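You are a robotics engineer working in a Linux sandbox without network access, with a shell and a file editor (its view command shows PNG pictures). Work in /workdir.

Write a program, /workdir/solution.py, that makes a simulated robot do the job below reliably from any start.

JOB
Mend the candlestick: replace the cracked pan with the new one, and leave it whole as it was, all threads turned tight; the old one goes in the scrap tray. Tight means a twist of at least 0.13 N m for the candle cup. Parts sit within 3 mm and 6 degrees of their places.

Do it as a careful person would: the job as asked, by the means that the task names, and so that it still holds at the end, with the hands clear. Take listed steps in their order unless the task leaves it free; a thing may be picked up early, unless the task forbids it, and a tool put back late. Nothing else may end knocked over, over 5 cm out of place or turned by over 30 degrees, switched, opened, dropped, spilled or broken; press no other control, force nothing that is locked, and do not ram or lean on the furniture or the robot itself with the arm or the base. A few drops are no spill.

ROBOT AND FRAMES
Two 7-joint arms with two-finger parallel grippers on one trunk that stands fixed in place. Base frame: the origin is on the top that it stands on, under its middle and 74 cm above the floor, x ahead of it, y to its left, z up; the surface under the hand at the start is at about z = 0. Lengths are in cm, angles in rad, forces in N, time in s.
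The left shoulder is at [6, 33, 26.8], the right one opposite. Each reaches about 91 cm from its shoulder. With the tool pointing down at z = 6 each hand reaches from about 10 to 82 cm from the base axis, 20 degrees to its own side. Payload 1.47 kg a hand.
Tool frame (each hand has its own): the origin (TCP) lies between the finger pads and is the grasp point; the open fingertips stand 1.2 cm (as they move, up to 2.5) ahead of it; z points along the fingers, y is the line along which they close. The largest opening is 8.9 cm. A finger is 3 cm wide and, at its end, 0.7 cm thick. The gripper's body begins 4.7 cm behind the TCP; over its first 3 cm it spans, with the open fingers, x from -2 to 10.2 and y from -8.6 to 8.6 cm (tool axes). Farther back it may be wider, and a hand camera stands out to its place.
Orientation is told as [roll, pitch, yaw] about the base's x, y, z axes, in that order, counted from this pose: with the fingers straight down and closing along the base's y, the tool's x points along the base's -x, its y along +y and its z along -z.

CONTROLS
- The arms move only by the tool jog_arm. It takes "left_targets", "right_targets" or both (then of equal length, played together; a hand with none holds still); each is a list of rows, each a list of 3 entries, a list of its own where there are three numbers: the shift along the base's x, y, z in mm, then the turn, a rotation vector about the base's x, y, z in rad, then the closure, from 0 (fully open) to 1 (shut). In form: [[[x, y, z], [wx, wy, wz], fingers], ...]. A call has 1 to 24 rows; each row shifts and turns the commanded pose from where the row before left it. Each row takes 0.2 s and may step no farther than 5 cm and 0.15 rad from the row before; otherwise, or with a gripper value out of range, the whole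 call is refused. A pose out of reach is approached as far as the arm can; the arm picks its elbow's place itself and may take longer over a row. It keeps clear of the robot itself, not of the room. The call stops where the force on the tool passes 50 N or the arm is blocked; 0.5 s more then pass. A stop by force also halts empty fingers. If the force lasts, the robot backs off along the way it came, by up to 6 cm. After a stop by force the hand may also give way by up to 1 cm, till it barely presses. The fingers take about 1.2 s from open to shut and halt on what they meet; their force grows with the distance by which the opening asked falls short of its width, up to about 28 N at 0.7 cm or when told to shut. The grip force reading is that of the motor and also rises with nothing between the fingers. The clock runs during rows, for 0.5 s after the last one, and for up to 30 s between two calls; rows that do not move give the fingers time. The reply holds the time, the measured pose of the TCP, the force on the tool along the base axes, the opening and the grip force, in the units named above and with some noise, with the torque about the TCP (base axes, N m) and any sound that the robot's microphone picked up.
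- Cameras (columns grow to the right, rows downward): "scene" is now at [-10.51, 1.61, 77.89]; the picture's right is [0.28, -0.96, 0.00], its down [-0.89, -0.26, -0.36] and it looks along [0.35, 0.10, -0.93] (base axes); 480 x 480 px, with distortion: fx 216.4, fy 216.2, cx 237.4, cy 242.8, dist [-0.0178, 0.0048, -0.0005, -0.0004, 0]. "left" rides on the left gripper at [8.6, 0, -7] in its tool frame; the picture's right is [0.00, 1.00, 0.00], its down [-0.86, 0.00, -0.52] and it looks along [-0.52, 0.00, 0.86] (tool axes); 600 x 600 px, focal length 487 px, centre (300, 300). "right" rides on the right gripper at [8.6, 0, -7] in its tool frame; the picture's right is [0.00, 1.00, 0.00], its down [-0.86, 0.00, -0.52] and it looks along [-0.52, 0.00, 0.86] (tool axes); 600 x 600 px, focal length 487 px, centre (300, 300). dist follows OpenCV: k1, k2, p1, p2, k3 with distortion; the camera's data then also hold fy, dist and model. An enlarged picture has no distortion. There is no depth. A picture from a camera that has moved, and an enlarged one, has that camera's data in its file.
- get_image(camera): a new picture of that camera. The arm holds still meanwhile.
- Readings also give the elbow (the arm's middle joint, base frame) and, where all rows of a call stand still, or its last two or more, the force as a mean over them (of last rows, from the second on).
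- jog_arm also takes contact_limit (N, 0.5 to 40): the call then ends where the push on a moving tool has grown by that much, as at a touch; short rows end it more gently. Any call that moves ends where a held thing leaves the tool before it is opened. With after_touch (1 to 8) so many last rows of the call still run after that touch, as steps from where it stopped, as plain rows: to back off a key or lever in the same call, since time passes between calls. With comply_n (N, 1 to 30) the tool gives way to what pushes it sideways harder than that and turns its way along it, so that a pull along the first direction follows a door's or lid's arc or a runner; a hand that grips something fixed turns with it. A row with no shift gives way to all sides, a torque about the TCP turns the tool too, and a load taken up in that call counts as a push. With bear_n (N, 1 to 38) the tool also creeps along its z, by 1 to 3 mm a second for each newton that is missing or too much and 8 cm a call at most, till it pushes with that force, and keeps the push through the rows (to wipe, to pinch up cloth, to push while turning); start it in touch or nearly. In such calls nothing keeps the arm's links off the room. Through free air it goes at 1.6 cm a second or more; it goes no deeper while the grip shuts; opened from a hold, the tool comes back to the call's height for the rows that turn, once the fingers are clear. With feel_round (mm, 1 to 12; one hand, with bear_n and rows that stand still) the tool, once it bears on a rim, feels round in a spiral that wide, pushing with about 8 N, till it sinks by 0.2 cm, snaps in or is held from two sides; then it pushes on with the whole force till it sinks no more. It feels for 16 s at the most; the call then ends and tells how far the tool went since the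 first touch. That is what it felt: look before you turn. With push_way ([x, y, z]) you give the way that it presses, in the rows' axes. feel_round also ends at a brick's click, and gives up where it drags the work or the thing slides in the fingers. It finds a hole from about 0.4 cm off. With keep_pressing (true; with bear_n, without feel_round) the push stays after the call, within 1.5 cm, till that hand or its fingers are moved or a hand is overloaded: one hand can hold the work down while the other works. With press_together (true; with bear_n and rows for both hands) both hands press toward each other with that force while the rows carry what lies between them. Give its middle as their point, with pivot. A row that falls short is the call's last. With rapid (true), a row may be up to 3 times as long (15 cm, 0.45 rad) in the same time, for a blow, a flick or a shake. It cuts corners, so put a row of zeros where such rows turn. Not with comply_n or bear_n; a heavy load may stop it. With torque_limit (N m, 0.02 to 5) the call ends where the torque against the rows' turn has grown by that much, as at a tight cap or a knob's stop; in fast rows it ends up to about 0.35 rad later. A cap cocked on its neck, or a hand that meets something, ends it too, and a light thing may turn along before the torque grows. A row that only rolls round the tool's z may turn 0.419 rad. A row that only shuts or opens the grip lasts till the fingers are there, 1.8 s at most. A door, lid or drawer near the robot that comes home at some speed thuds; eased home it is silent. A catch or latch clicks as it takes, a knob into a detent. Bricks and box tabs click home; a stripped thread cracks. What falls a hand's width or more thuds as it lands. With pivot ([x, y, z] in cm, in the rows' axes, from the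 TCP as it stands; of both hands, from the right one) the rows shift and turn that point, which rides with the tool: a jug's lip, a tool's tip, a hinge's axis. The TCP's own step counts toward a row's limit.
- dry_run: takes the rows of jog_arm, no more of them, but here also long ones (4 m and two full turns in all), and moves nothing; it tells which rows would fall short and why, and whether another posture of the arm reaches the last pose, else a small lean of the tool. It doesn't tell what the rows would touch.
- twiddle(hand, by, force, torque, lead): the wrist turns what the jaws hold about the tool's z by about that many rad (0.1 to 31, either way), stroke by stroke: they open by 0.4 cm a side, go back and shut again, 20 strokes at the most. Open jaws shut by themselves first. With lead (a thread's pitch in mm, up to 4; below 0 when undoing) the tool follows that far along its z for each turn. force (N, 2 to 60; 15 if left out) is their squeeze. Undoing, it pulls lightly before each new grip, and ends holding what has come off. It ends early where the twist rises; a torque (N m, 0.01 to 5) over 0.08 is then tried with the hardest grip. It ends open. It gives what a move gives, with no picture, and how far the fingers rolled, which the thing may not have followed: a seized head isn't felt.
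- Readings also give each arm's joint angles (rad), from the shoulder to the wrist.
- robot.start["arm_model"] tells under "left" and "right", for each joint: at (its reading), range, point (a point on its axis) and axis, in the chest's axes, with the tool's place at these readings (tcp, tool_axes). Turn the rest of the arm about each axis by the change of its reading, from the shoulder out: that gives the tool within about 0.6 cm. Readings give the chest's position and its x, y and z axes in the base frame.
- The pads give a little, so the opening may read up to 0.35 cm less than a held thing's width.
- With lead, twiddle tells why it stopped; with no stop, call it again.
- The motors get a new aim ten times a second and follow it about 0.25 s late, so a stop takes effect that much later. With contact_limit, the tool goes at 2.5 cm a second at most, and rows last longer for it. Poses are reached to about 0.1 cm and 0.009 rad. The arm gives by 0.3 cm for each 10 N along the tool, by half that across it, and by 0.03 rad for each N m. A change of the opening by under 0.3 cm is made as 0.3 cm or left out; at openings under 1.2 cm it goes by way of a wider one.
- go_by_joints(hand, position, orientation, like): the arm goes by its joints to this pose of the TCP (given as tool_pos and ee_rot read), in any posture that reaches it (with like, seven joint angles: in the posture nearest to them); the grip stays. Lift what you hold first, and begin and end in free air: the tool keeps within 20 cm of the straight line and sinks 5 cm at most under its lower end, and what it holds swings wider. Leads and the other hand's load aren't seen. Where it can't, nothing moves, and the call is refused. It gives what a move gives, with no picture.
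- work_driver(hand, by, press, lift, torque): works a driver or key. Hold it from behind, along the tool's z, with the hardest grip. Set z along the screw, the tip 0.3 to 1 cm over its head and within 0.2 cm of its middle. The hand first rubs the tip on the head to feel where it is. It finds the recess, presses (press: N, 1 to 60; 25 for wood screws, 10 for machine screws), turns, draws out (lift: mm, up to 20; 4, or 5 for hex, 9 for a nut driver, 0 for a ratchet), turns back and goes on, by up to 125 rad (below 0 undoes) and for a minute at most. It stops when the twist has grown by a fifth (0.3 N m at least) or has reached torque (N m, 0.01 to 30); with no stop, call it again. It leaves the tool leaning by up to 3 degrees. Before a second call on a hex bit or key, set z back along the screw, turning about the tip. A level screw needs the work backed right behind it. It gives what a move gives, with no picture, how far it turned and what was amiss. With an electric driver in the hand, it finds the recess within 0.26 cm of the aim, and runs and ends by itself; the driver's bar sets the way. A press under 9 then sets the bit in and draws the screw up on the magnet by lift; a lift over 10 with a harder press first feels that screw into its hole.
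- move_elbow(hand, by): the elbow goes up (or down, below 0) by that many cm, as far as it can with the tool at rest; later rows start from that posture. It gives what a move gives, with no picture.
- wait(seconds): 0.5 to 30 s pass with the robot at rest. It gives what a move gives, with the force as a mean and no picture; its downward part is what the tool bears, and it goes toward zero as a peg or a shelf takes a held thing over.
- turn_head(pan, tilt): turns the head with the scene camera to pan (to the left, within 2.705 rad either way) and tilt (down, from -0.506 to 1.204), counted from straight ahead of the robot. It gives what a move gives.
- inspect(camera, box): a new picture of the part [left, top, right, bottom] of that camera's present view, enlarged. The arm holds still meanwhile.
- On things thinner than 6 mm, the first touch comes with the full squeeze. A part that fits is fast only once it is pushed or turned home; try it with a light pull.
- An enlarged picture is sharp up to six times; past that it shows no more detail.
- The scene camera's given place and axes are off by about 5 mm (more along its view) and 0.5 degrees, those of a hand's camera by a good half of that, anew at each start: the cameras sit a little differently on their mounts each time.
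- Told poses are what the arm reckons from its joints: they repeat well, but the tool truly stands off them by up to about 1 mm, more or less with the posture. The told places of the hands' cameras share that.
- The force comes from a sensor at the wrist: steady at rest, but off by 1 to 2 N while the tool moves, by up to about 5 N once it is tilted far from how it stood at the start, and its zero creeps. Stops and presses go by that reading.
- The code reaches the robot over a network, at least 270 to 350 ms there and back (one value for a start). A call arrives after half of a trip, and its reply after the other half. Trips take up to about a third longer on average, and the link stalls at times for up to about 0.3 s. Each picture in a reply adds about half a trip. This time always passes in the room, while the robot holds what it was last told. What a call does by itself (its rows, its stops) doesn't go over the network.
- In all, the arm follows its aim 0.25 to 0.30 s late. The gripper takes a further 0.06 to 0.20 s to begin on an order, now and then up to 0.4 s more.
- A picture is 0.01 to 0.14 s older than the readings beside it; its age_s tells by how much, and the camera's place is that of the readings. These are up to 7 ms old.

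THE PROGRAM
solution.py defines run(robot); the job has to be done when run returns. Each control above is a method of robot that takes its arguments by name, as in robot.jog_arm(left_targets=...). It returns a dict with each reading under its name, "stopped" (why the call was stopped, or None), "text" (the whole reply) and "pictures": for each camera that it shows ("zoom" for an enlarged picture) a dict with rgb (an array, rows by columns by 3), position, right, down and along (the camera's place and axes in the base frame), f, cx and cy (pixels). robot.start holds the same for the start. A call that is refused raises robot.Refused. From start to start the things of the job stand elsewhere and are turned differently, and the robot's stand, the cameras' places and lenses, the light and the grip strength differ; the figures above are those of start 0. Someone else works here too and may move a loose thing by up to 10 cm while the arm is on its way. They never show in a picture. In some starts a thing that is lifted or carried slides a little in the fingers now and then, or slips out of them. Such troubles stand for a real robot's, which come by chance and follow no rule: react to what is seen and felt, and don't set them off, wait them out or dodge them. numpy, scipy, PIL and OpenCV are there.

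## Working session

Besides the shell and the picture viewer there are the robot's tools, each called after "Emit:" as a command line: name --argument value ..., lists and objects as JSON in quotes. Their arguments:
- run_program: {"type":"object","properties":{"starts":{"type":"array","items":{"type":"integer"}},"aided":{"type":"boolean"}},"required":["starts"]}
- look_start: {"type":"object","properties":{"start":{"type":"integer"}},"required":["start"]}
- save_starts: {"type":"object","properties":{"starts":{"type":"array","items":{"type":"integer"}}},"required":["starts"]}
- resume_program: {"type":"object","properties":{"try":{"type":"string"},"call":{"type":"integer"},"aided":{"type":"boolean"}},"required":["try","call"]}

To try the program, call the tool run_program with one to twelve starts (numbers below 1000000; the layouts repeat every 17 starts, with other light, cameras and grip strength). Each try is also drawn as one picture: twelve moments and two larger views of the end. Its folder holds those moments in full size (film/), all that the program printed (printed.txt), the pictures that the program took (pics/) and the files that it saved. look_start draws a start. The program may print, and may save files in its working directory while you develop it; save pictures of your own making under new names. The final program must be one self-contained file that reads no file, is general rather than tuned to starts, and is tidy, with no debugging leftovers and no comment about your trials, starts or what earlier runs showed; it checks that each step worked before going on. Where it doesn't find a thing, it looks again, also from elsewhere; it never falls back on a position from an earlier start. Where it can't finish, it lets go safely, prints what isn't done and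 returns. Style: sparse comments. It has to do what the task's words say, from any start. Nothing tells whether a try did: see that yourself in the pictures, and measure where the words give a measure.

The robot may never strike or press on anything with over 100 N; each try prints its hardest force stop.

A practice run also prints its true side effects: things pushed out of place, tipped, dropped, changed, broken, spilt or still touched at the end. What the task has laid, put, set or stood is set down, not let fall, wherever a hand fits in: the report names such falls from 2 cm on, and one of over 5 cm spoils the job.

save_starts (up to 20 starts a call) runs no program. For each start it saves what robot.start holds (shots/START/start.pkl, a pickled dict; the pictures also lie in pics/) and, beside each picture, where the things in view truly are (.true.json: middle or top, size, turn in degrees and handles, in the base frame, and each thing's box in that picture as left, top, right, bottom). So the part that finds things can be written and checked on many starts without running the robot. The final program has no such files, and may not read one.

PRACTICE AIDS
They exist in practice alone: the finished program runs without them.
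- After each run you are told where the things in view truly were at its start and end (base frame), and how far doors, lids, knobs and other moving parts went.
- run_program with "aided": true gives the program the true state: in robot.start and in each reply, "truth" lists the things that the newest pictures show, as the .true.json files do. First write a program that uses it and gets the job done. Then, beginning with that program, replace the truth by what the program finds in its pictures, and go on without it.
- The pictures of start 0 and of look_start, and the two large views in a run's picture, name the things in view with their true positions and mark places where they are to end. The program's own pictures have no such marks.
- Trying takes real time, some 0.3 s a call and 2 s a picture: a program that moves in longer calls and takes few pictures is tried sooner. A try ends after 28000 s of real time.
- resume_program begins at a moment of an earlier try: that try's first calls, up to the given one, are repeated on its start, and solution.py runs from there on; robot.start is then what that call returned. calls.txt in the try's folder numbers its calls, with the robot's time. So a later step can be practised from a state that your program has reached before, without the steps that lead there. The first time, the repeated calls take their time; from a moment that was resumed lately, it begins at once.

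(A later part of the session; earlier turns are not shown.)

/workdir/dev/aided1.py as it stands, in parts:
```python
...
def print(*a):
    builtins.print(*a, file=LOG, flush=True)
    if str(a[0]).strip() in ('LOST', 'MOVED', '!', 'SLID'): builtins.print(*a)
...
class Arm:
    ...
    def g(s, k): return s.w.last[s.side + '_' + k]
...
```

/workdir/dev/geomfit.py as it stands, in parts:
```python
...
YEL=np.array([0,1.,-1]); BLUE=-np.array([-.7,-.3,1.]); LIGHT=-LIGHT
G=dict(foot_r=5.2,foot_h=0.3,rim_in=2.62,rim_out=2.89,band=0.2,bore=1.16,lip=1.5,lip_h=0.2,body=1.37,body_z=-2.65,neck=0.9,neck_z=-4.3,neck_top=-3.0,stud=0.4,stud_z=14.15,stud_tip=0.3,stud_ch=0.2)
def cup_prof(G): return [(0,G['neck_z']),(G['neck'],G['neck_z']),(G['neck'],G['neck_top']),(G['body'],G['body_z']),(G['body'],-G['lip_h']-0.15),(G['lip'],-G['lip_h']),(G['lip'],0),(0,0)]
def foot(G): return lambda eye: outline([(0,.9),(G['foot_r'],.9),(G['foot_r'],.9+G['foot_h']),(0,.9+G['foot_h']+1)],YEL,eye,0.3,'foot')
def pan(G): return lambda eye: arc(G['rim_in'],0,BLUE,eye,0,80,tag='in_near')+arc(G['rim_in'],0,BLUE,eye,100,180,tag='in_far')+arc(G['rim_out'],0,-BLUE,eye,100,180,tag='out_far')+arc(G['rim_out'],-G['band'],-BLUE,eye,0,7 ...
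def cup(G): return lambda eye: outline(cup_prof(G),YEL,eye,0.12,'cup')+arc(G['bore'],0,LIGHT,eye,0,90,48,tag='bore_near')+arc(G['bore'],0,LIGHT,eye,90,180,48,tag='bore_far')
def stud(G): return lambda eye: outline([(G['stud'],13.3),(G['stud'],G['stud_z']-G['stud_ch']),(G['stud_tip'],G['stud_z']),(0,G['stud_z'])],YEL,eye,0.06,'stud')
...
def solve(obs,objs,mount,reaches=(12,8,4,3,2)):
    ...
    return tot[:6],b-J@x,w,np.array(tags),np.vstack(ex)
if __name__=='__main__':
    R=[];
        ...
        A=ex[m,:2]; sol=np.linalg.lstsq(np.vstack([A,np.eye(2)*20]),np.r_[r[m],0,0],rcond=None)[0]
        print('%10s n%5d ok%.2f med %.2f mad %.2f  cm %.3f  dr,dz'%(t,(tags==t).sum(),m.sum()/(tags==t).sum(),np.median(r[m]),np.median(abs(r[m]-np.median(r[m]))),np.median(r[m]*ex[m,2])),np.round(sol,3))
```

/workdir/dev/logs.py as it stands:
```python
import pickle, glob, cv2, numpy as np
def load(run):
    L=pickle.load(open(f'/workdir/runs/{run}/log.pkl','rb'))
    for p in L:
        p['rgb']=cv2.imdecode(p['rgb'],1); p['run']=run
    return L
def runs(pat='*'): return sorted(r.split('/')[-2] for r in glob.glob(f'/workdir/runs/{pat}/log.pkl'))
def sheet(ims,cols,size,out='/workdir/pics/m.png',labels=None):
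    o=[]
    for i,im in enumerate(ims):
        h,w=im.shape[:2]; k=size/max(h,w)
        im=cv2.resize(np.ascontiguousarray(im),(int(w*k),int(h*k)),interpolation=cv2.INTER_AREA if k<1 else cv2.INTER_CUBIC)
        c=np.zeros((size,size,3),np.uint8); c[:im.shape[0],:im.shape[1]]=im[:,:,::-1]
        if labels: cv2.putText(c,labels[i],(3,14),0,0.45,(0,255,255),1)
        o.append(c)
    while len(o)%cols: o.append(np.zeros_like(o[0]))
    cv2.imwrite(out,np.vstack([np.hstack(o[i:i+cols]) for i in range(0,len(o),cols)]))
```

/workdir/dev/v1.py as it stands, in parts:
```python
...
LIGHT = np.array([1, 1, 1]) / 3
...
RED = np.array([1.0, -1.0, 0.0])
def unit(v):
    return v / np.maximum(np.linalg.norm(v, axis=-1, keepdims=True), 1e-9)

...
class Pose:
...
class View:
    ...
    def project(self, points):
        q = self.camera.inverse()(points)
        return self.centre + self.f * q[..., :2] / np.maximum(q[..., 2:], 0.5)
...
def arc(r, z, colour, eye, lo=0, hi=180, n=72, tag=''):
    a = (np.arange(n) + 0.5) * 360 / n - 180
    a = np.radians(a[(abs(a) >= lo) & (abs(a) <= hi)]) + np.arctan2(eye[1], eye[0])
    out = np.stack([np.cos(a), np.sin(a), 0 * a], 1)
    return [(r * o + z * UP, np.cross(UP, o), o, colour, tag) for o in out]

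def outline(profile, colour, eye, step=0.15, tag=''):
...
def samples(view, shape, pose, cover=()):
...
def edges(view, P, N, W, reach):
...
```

Emit:
run_program --starts '[34,37,39,40,45,46]' --aided true

```text
start 34: the program ran to its end; ended at 284 s after 178 calls; force stops 0; side effects: none; picture: runs/014_start34/film.png
truly, at the start (base frame, cm): candlestick stem middle [20.4, 3.6, 7.6], turned -83.0 degrees; new pan middle [24.7, 31.3, 1.6], turned -53.0 degrees; red candle middle [20.4, 3.6, 21.0], turned -83.0 degrees; candle cup middle [20.4, 3.6, 15.3], turned -83.0 degrees; cracked pan middle [20.4, 3.6, 13.4], turned -83.0 degrees; scrap tray top [22.4, -12.4, 1.3], turned -91.0 degrees; candlestick leaflet middle [52.5, 0.5, 13.3], turned -88.0 degrees; candlestick project board middle [26.6, 5.5, 1.5], turned -91.0 degrees
truly, at the end (base frame, cm): candlestick stem middle [20.4, 3.6, 7.6], turned -83.0 degrees; new pan middle [24.7, 31.2, 1.6], turned -53.0 degrees; red candle middle [32.9, 25.4, 6.8], turned -72.0 degrees; candle cup middle [34.6, 11.4, 3.1], turned -44.0 degrees; cracked pan middle [22.4, -12.4, 2.0], turned -126.0 degrees; scrap tray top [22.4, -12.4, 1.3], turned -91.0 degrees; candlestick project board middle [26.6, 5.5, 1.5], turned -91.0 degrees; scrap tray middle [22.4, -12.4, 2.2], turned -91.0 degrees; candlestick leaflet middle [52.5, 0.5, 13.3], turned -88.0 degrees

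start 37: the program ran to its end; ended at 297 s after 178 calls; force stops 0; side effects: none; picture: runs/014_start37/film.png
truly, at the start (base frame, cm): candlestick stem middle [26.1, 0.7, 7.6], turned -90.0 degrees; new pan middle [24.9, 20.3, 1.6], turned -100.0 degrees; red candle middle [26.1, 0.7, 21.0], turned -90.0 degrees; candle cup middle [26.1, 0.7, 15.3], turned -90.0 degrees; cracked pan middle [26.1, 0.7, 13.4], turned -90.0 degrees; scrap tray top [23.7, -21.5, 1.3], turned -100.0 degrees
truly, at the end (base frame, cm): candlestick stem middle [26.2, 0.6, 7.6], turned -88.0 degrees; new pan middle [24.9, 20.3, 1.6], turned -100.0 degrees; red candle middle [40.2, 14.1, 6.8], turned -95.0 degrees; candle cup middle [37.6, -11.8, 3.1], turned -57.0 degrees; cracked pan middle [23.7, -21.6, 2.0], turned -145.0 degrees; scrap tray top [23.7, -21.5, 1.3], turned -100.0 degrees; candlestick project board middle [30.8, -4.5, 1.5], turned -100.0 degrees; scrap tray middle [23.7, -21.5, 2.2], turned -100.0 degrees; candlestick leaflet middle [61.5, -3.0, 13.3], turned -91.0 degrees

start 39: the program ran to its end; ended at 281 s after 177 calls; force stops 0; side effects: none; picture: runs/014_start39/film.png
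truly, at the start (base frame, cm): candlestick stem middle [35.2, 8.9, 7.6], turned -104.0 degrees; new pan middle [23.3, 9.2, 1.6], turned 153.0 degrees; red candle middle [35.2, 8.9, 21.0], turned -104.0 degrees; candle cup middle [35.2, 8.9, 15.3], turned -104.0 degrees; cracked pan middle [35.2, 8.9, 13.4], turned -104.0 degrees; scrap tray top [27.8, -11.3, 1.3], turned -91.0 degrees; candlestick leaflet middle [58.4, 0.5, 13.3], turned -89.0 degrees; scrap tray middle [27.8, -11.3, 2.2], turned -91.0 degrees; mirror leaflet middle [62.9, 3.0, 81.3], turned -90.0 degrees
truly, at the end (base frame, cm): candlestick stem middle [35.2, 8.9, 7.6], turned -103.0 degrees; new pan middle [23.3, 9.2, 1.6], turned 153.0 degrees; red candle middle [38.6, 26.4, 6.8], turned -109.0 degrees; candle cup middle [40.1, -3.5, 3.1], turned -149.0 degrees; cracked pan middle [27.8, -11.3, 2.0], turned -169.0 degrees; scrap tray top [27.8, -11.3, 1.3], turned -91.0 degrees; candlestick project board middle [32.1, 6.7, 1.5], turned -91.0 degrees; candlestick leaflet middle [58.4, 0.5, 13.3], turned -89.0 degrees; scrap tray middle [27.8, -11.3, 2.2], turned -91.0 degrees

start 40: the program ran to its end; ended at 285 s after 178 calls; force stops 0; side effects: none; picture: runs/014_start40/film.png
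truly, at the start (base frame, cm): candlestick stem middle [30.6, 6.6, 7.6], turned -105.0 degrees; new pan middle [24.1, 28.5, 1.6], turned 147.0 degrees; red candle middle [30.6, 6.6, 21.0], turned -105.0 degrees; candle cup middle [30.6, 6.6, 15.3], turned -105.0 degrees; cracked pan middle [30.6, 6.6, 13.4], turned -105.0 degrees; scrap tray top [23.5, -7.2, 1.3], turned -100.0 degrees; candlestick leaflet middle [61.9, 1.6, 13.3], turned -90.0 degrees; scrap tray middle [23.5, -7.2, 2.2], turned -100.0 degrees; candlestick project board middle [30.5, 9.9, 1.5], turned -100.0 degrees
truly, at the end (base frame, cm): candlestick stem middle [30.6, 6.6, 7.6], turned -105.0 degrees; new pan middle [24.1, 28.5, 1.6], turned 147.0 degrees; red candle middle [39.9, 28.6, 6.8], turned -101.0 degrees; candle cup middle [33.2, 19.6, 3.1], turned -14.0 degrees; cracked pan middle [23.6, -7.2, 2.0], turned 6.0 degrees; scrap tray top [23.5, -7.2, 1.3], turned -100.0 degrees; candlestick project board middle [30.5, 9.9, 1.5], turned -100.0 degrees; scrap tray middle [23.5, -7.2, 2.2], turned -100.0 degrees; candlestick leaflet middle [61.9, 1.6, 13.3], turned -90.0 degrees
SLID lift candle cup 170.1 [ 0.   0.  -2.2] 0

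start 45: the program ran to its end; ended at 288 s after 178 calls; force stops 0; side effects: none; picture: runs/014_start45/film.png
truly, at the start (base frame, cm): candlestick stem middle [26.7, 1.9, 7.6], turned -116.0 degrees; new pan middle [31.3, 14.1, 1.6], turned 124.0 degrees; red candle middle [26.7, 1.9, 21.0], turned -116.0 degrees; candle cup middle [26.7, 1.9, 15.3], turned -116.0 degrees; cracked pan middle [26.7, 1.9, 13.4], turned -116.0 degrees; scrap tray top [24.8, -19.3, 1.3], turned -96.0 degrees; candlestick project board middle [30.8, -1.8, 1.5], turned -96.0 degrees; candlestick leaflet middle [59.6, -7.5, 13.3], turned -88.0 degrees
truly, at the end (base frame, cm): candlestick stem middle [26.7, 1.9, 7.6], turned -116.0 degrees; new pan middle [31.3, 14.1, 1.6], turned 124.0 degrees; red candle middle [38.9, 17.5, 6.8], turned -120.0 degrees; candle cup middle [38.1, -8.6, 3.1], turned -100.0 degrees; cracked pan middle [24.7, -19.3, 2.0], turned -171.0 degrees; scrap tray top [24.8, -19.3, 1.3], turned -96.0 degrees; candlestick project board middle [30.8, -1.8, 1.5], turned -96.0 degrees; scrap tray middle [24.8, -19.3, 2.2], turned -96.0 degrees; candlestick leaflet middle [59.6, -7.5, 13.3], turned -88.0 degrees

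start 46: the program ran to its end; ended at 290 s after 178 calls; force stops 0; side effects: none; picture: runs/014_start46/film.png
truly, at the start (base frame, cm): candlestick stem middle [24.6, -3.7, 7.6], turned -112.0 degrees; new pan middle [30.5, 20.2, 1.6], turned -150.0 degrees; red candle middle [24.6, -3.7, 21.0], turned -112.0 degrees; candle cup middle [24.6, -3.7, 15.3], turned -112.0 degrees; cracked pan middle [24.6, -3.7, 13.4], turned -112.0 degrees; scrap tray top [24.7, -20.9, 1.3], turned -97.0 degrees; scrap tray middle [24.7, -20.9, 2.2], turned -97.0 degrees; candlestick leaflet middle [60.0, -0.8, 13.3], turned -86.0 degrees; candlestick project board middle [30.8, -3.5, 1.5], turned -97.0 degrees
truly, at the end (base frame, cm): candlestick stem middle [24.6, -3.8, 7.6], turned -111.0 degrees; new pan middle [30.5, 20.1, 1.6], turned -150.0 degrees; red candle middle [39.2, 15.5, 6.8], turned -111.0 degrees; candle cup middle [39.4, 1.4, 3.1], turned -75.0 degrees; cracked pan middle [24.7, -20.8, 2.0], turned -159.0 degrees; scrap tray top [24.7, -20.9, 1.3], turned -97.0 degrees; candlestick project board middle [30.8, -3.6, 1.5], turned -97.0 degrees; scrap tray middle [24.7, -20.9, 2.2], turned -97.0 degrees; candlestick leaflet middle [60.0, -0.8, 13.3], turned -86.0 degrees
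SLID lift candle cup 175.4 [-0.  -0.  -2.1] 0
```

```bash
cd /workdir; cat > dev/geomfit2.py <<'E'
import sys; sys.path.insert(0,'dev')
from logs import *
from v1 import *
YEL=np.array([0,1.,-1]); BLUE=np.array([-.7,-.3,1.])
G=dict(foot_r=5.2,foot_z0=0.9,foot_z=1.2,rim_in=2.62,rim_z=14.05,rim_out=2.89,band_r=2.89,band_z=13.85,bore=1.16,lip=1.5,lip_z=17.5,lip_z0=17.3,body=1.37,body_z=14.85,neck=0.9,neck_z=13.2,stud=0.4,stud_z0=13.95,stud_z=14.15,stud_tip=0.3,sh_r=1.2,sh_z=12.7,c_r=1.0,c_z=25.0,c_r2=0.5,c_z2=26.2)
def cup_prof(G): return [(0,G['neck_z']),(G['neck'],G['neck_z']),(G['neck'],14.5),(G['body'],G['body_z']),(G['body'],G['lip_z0']-0.15),(G['lip'],G['lip_z0']),(G['lip'],G['lip_z']),(0,G['lip_z'])]
def foot(G): return lambda eye: outline([(0,G['foot_z0']),(G['foot_r'],G['foot_z0']),(G['foot_r'],G['foot_z']),(0,2.2)],YEL,eye,0.3,'foot')
def pan(G): return lambda eye: arc(G['rim_in'],G['rim_z'],-BLUE,eye,0,80,tag='in_near')+arc(G['rim_in'],G['rim_z'],-BLUE,eye,100,180,tag='in_far')+arc(G['rim_out'],G['rim_z'],BLUE,eye,100,180,tag='out_far')+arc(G['band_r'],G['band_z'],BLUE,eye,0,70,tag='out_near')
def cup(G): return lambda eye: outline(cup_prof(G),YEL,eye,0.12,'cup')+arc(G['bore'],G['lip_z'],-LIGHT,eye,0,90,48,tag='bore_near')+arc(G['bore'],G['lip_z'],-LIGHT,eye,90,180,48,tag='bore_far')
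def stud(G): return lambda eye: [s for s in outline([(G['stud'],13.1),(G['stud'],G['stud_z0']),(G['stud_tip'],G['stud_z']),(0,G['stud_z'])],YEL,eye,0.06,'stud')]
def cand(G): return lambda eye: outline([(G['c_r'],19),(G['c_r'],G['c_z']),(G['c_r2'],G['c_z2']),(0,G['c_z2'])],RED,eye,0.15,'cand')
MAP=dict(footv1=('foot_r','foot_z0'),footv2=('foot_r','foot_z'),in_near=('rim_in','rim_z'),in_far=('rim_in','rim_z'),out_far=('rim_out','rim_z'),out_near=('band_r','band_z'),bore_near=('bore','lip_z'),bore_far=('bore','lip_z'),cupv1=('neck','neck_z'),cups1=('neck',None),cupv3=('body','body_z'),cups3=('body',None),cupv5=('lip','lip_z0'),cups5=('lip',None),cupv6=('lip','lip_z'),studs0=('stud',None),studv1=('stud','stud_z0'),studv2=('stud_tip','stud_z'),cands0=('c_r',None),candv1=('c_r','c_z'),candv2=('c_r2','c_z2'))
PANS=[(1.2,12.7),(2.9,13.25),(2.9,14.05)]; CANDLE=[(1,15),(1,26.5)]; BAL=[(1.5,3),(1.5,12)]
def problem(run):
    obs=[]; objs={}
    for p in load(run):
        t=p['tag']
        if t not in('ringA','ringB','ringC'): continue
        ph=t[-1]; st=p['T']['candlestick stem']['centre']; v=View(p)
        for k in 'sp': objs.setdefault(k+ph,Pose([*st[:2],0]))
        s,pp='s'+ph,'p'+ph
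        cover=[(PANS,pp,0.1)]+([(cup_prof(G),s,0.05)] if ph in'AB' else [])+([(CANDLE,s,0.1)] if ph=='A' else [])
        obs+=[(v,foot,s,cover+[(BAL,s,0)],t),(v,pan,pp,cover[1:],t),(v,dict(A=cand,B=cup,C=stud)[ph],s,[],t)]
    return obs,objs
def lin(obs,objs,mount,reach):
    keys=list(objs); gk=list(G); n=6+2*len(keys); J=[];K=[];b=[];w=[];tags=[]
    for v,sh,k,cover,t in obs:
        if reach>6 and sh in(cup,stud,cand): continue
        v.mount=mount; pose=objs[k]
        P,N,W,tg=samples(v,sh(G),pose,[(a,objs[c],m) for a,c,m in cover])
        o,s,px,seen=edges(v,P,N,W,reach)
        j=np.zeros((len(P),n)); i=6+2*keys.index(k); cam=v.camera
        j[:,i:i+2]=N[:,:2]; j[:,:6]=-np.c_[N@cam.R,np.cross(P-cam.p,N)@cam.R]
        rad=P-pose.p; rad[:,2]=0; dr=np.sum(unit(rad)*N,1); kk=np.zeros((len(P),len(gk)))
        for a,tt in enumerate(tg):
            r_,z_=MAP.get(tt,(None,None))
            if r_: kk[a,gk.index(r_)]=dr[a]
            if z_: kk[a,gk.index(z_)]=N[a,2]
        J.append(j/px[:,None]); K.append(kk/px[:,None]); b.append(o); w.append(np.clip((s-0.08)/0.2,0,1)); tags+=list(tg)
    return np.vstack(J),np.vstack(K),np.concatenate(b),np.concatenate(w),np.array(tags)
if __name__=='__main__':
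    rs=runs('014*'); PR=[problem(r) for r in rs]; M=[np.zeros(6) for r in rs]; gk=list(G); G0=np.array(list(G.values()))
    for it,reach in enumerate((14,8,5,4,3,3,2,2,2)):
        Ls=[lin(o,ob,m,reach) for (o,ob),m in zip(PR,M)]
        n=Ls[0][0].shape[1]; N=n*len(rs)+len(gk)
        A=np.vstack([np.c_[np.zeros((len(l[2]),n*i)),l[0],np.zeros((len(l[2]),n*(len(rs)-1-i))),l[1]] for i,l in enumerate(Ls)])
        b,w,tags=(np.concatenate([l[k] for l in Ls]) for k in(2,3,4))
        gs=np.array([1e-4 if k in('foot_z0',) or reach>6 else 0.1 for k in gk])
        sig=np.r_[np.tile(np.r_[[.3]*3,[.006]*3,[1]*(n-6)],len(rs)),gs]; tot=np.r_[np.concatenate([np.r_[m,np.zeros(n-6)] for m in M]),np.array(list(G.values()))-G0]
        x=np.zeros(N)
        for sc in (reach/1.5,reach/2,max(reach/4,0.7),max(reach/4,0.7)):
            r=b-A@x; ww=w/(1+(r/sc)**2)**2*0.5
            x=np.linalg.solve(A.T@(A*ww[:,None])+np.diag(sig**-2.),A.T@(ww*b)-tot/sig**2)
        for i,(o,ob) in enumerate(PR):
            M[i]=M[i]+x[n*i:n*i+6]
            for j,k in enumerate(ob): ob[k].p[:2]+=x[n*i+6+2*j:n*i+8+2*j]
        for j,k in enumerate(gk): G[k]+=x[n*len(rs)+j]
    r=b-A@x
    print({k:round(float(v),3) for k,v in G.items()})
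    for run,m,(o,ob) in zip(rs,M,PR): print(run,np.round(m[:3],2),np.round(np.degrees(m[3:]),2),' '.join(k+str(np.round(q.p[:2],2)) for k,q in ob.items()))
    for t in sorted(set(tags)):
        m=(tags==t)&(w>.5)
        if m.sum()>=20: print('%10s n%5d ok%.2f med %.2f mad %.2f'%(t,(tags==t).sum(),m.sum()/(tags==t).sum(),np.median(r[m]),np.median(abs(r[m]-np.median(r[m])))))
    pickle.dump((G,M,[{k:q.p for k,q in ob.items()} for o,ob in PR]),open('/tmp/g.pkl','wb'))
E
time python3 dev/geomfit2.py
```

```text
{'foot_r': 5.148, 'foot_z0': 0.9, 'foot_z': 1.284, 'rim_in': 2.624, 'rim_z': 13.985, 'rim_out': 2.881, 'band_r': 2.861, 'band_z': 13.723, 'bore': 1.171, 'lip': 1.511, 'lip_z': 17.421, 'lip_z0': 17.316, 'body': 1.392, 'body_z': 14.736, 'neck': 0.902, 'neck_z': 13.009, 'stud': 0.365, 'stud_z0': 13.97, 'stud_z': 14.189, 'stud_tip': 0.277, 'sh_r': 1.2, 'sh_z': 12.7, 'c_r': 0.976, 'c_z': 25.04, 'c_r2': 0.397, 'c_z2': 26.132}
014_start34 [0.09 0.08 0.03] [ 0.01 -0.03 -0.01] sA[20.46  3.61] pA[20.47  3.61] sB[20.42  3.61] pB[20.42  3.61] sC[20.45  3.6 ] pC[20.43  3.58]
014_start37 [ 0.14  0.21 -0.21] [-0.   -0.17 -0.15] sA[26.12  0.66] pA[26.11  0.63] sB[26.13  0.66] pB[26.13  0.66] sC[26.16  0.56] pC[26.17  0.55]
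014_start39 [-0.12  0.04  0.32] [ 0.09 -0.01 -0.07] sA[35.23  9.01] pA[35.24  8.99] sB[35.24  9.  ] pB[35.23  8.99] sC[35.21  9.03] pC[35.21  9.01]
014_start40 [ 0.21 -0.12  0.09] [ 0.03 -0.19 -0.12] sA[30.46  6.62] pA[30.45  6.62] sB[30.46  6.61] pB[30.46  6.6 ] sC[30.5   6.68] pC[30.5   6.67]
014_start45 [-0.2  -0.19  0.18] [0.32 0.12 0.17] sA[26.82  2.06] pA[26.85  2.04] sB[26.82  2.01] pB[26.82  2.  ] sC[26.85  2.02] pC[26.85  2.  ]
014_start46 [ 0.1  -0.51 -0.22] [-0.14 -0.05 -0.04] sA[24.63 -3.71] pA[24.62 -3.74] sB[24.63 -3.71] pB[24.62 -3.71] sC[24.56 -3.81] pC[24.56 -3.86]
  bore_far n 1152 ok0.68 med 0.01 mad 0.34
 bore_near n 1152 ok0.75 med -0.00 mad 0.36
    cands0 n 1248 ok0.59 med 0.01 mad 0.18
    candv1 n  280 ok0.35 med -0.01 mad 0.41
    candv2 n   80 ok0.26 med -0.34 mad 0.49
     cups1 n  104 ok0.36 med 0.14 mad 0.36
     cups3 n 1104 ok0.26 med 0.03 mad 0.40
     cupv1 n 1022 ok0.68 med -0.00 mad 0.25
     cupv3 n 1008 ok0.37 med 0.03 mad 0.31
     cupv5 n  634 ok0.58 med 0.04 mad 0.41
     cupv6 n 2086 ok0.76 med -0.02 mad 0.37
    footv1 n 3248 ok0.79 med 0.01 mad 0.38
    footv2 n 4650 ok0.72 med -0.00 mad 0.36
    in_far n 2636 ok0.66 med -0.02 mad 0.37
   in_near n 3840 ok0.70 med -0.00 mad 0.32
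   out_far n 2746 ok0.70 med 0.01 mad 0.36
  out_near n 3360 ok0.60 med 0.00 mad 0.35
    studs0 n  864 ok0.69 med 0.02 mad 0.43
    studs1 n  192 ok0.70 med 0.16 mad 0.34
    studv1 n  344 ok0.66 med -0.00 mad 0.32
    studv2 n  438 ok0.73 med 0.01 mad 0.38
real	0m20.188s
user	0m20.750s
sys	0m0.930s
```

```bash
cd /workdir; cat > /tmp/a.py <<'E'
import sys; sys.path.insert(0,'dev')
from logs import *
from v1 import *
ims=[]
for i in range(17):
    s=pickle.load(open(f'shots/{i}/start.pkl','rb')); p=s['pictures']['scene']; v=View(p)
    print(i,s['left_tool_pos'],s['right_tool_pos'],np.round(s['left_ee_rot'],1),np.round(s['right_ee_rot'],1),p['position'],p['f'])
    X,Y=np.meshgrid(np.arange(100,-30,-.5),np.arange(110,-110,-.5),indexing='ij')
    uv=v.project(np.dstack([X,Y,0*X])).astype(np.float32); im=cv2.remap(p['rgb'],uv,None,cv2.INTER_LINEAR)
    for y in(-80,-60,60,80): cv2.line(im,(int((110-y)*2),0),(int((110-y)*2),260),(0,255,0),1)
    cv2.line(im,(0,100),(440,100),(0,255,0),1)
    ims.append(im)
while len(ims)%4: ims.append(ims[0]*0)
cv2.imwrite('pics/m.png',np.vstack([np.hstack(ims[i:i+4]) for i in range(0,len(ims),4)])[:,:,::-1])
print([k for k in s if k not in('pictures',)]); print(p.keys())
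E
python3 /tmp/a.py
```

```text
0 [31.21, 23.69, 47.1] [31.78, -4.01, 39.74] [0. 0. 0.] [-0.  0.  0.] [-10.51   1.61  77.89] 216.4
1 [37.23, 12.1, 37.75] [35.2, -17.15, 36.94] [0. 0. 0.] [0. 0. 0.] [-9.37  0.28 78.66] 194.7
2 [37.31, 11.97, 47.68] [34.18, -19.14, 43.96] [ 0. -0.  0.] [0. 0. 0.] [-10.28  -0.14  77.89] 216.0
3 [36.88, 13.24, 40.94] [36.44, -14.32, 37.33] [0. 0. 0.] [0. 0. 0.] [-9.65  0.49 78.4 ] 191.1
4 [36.46, 14.39, 45.4] [36.83, -13.19, 39.34] [0. 0. 0.] [-0.  0.  0.] [-9.07 -0.51 78.96] 210.8
5 [33.34, 20.59, 41.54] [37.2, -12.3, 45.88] [ 0. -0.  0.] [0. 0. 0.] [-9.06  0.63 78.97] 190.4
6 [38.5, 25.72, 40.7] [31.99, -1.65, 46.7] [-0. -0.  0.] [0. 0. 0.] [-9.52  0.98 78.57] 192.8
7 [35.61, 16.2, 38.47] [36.78, -13.51, 47.16] [0. 0. 0.] [0. 0. 0.] [-10.31  -1.68  78.05] 224.1
8 [38.45, 7.31, 47.29] [35.28, -29.92, 40.43] [0. 0. 0.] [0. 0. 0.] [-8.99 -0.5  79.04] 243.2
9 [33.51, 20.29, 37.48] [37.0, -12.79, 47.04] [0. 0. 0.] [0. 0. 0.] [-9.65 -0.42 78.4 ] 189.2
10 [34.68, 18.23, 45.58] [37.59, -10.82, 43.26] [0. 0. 0.] [0. 0. 0.] [-9.48 -1.22 78.65] 205.3
11 [36.05, 15.24, 38.39] [34.82, -17.87, 44.17] [0. 0. 0.] [0. 0. 0.] [-8.67 -1.11 79.24] 258.5
12 [36.65, 13.81, 43.71] [35.92, -15.59, 38.65] [0. 0. 0.] [0. 0. 0.] [-9.57 -0.08 78.45] 245.3
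13 [36.61, 13.98, 38.86] [37.25, -11.96, 45.67] [0. 0. 0.] [0. 0. 0.] [-10.07   0.56  78.07] 238.5
14 [32.88, 21.15, 38.04] [37.15, -12.45, 37.47] [0. 0. 0.] [ 0. -0.  0.] [-8.55 -0.54 79.53] 194.2
15 [37.1, 27.65, 37.69] [38.71, -6.1, 46.59] [0. 0. 0.] [0. 0. 0.] [-10.15   1.06  78.06] 240.0
16 [39.1, 2.18, 41.76] [32.51, -21.84, 45.95] [-0.  0.  0.] [0. 0. 0.] [-9.66 -1.65 78.57] 197.0
['stopped', 'text', 'time_s', 'left_tool_pos', 'left_ee_rot', 'left_force', 'left_moment', 'left_gripper_width', 'left_grip_force', 'left_joint angles', 'left_elbow', 'right_tool_pos', 'right_ee_rot', 'right_force', 'right_moment', 'right_gripper_width', 'right_grip_force', 'right_joint angles', 'right_elbow', 'chest position', 'chest axes', 'head pan, tilt', 'arm_model']
dict_keys(['position', 'right', 'down', 'along', 'f', 'cx', 'cy', 'fy', 'dist', 'model', 'age_s', 'rgb'])
```

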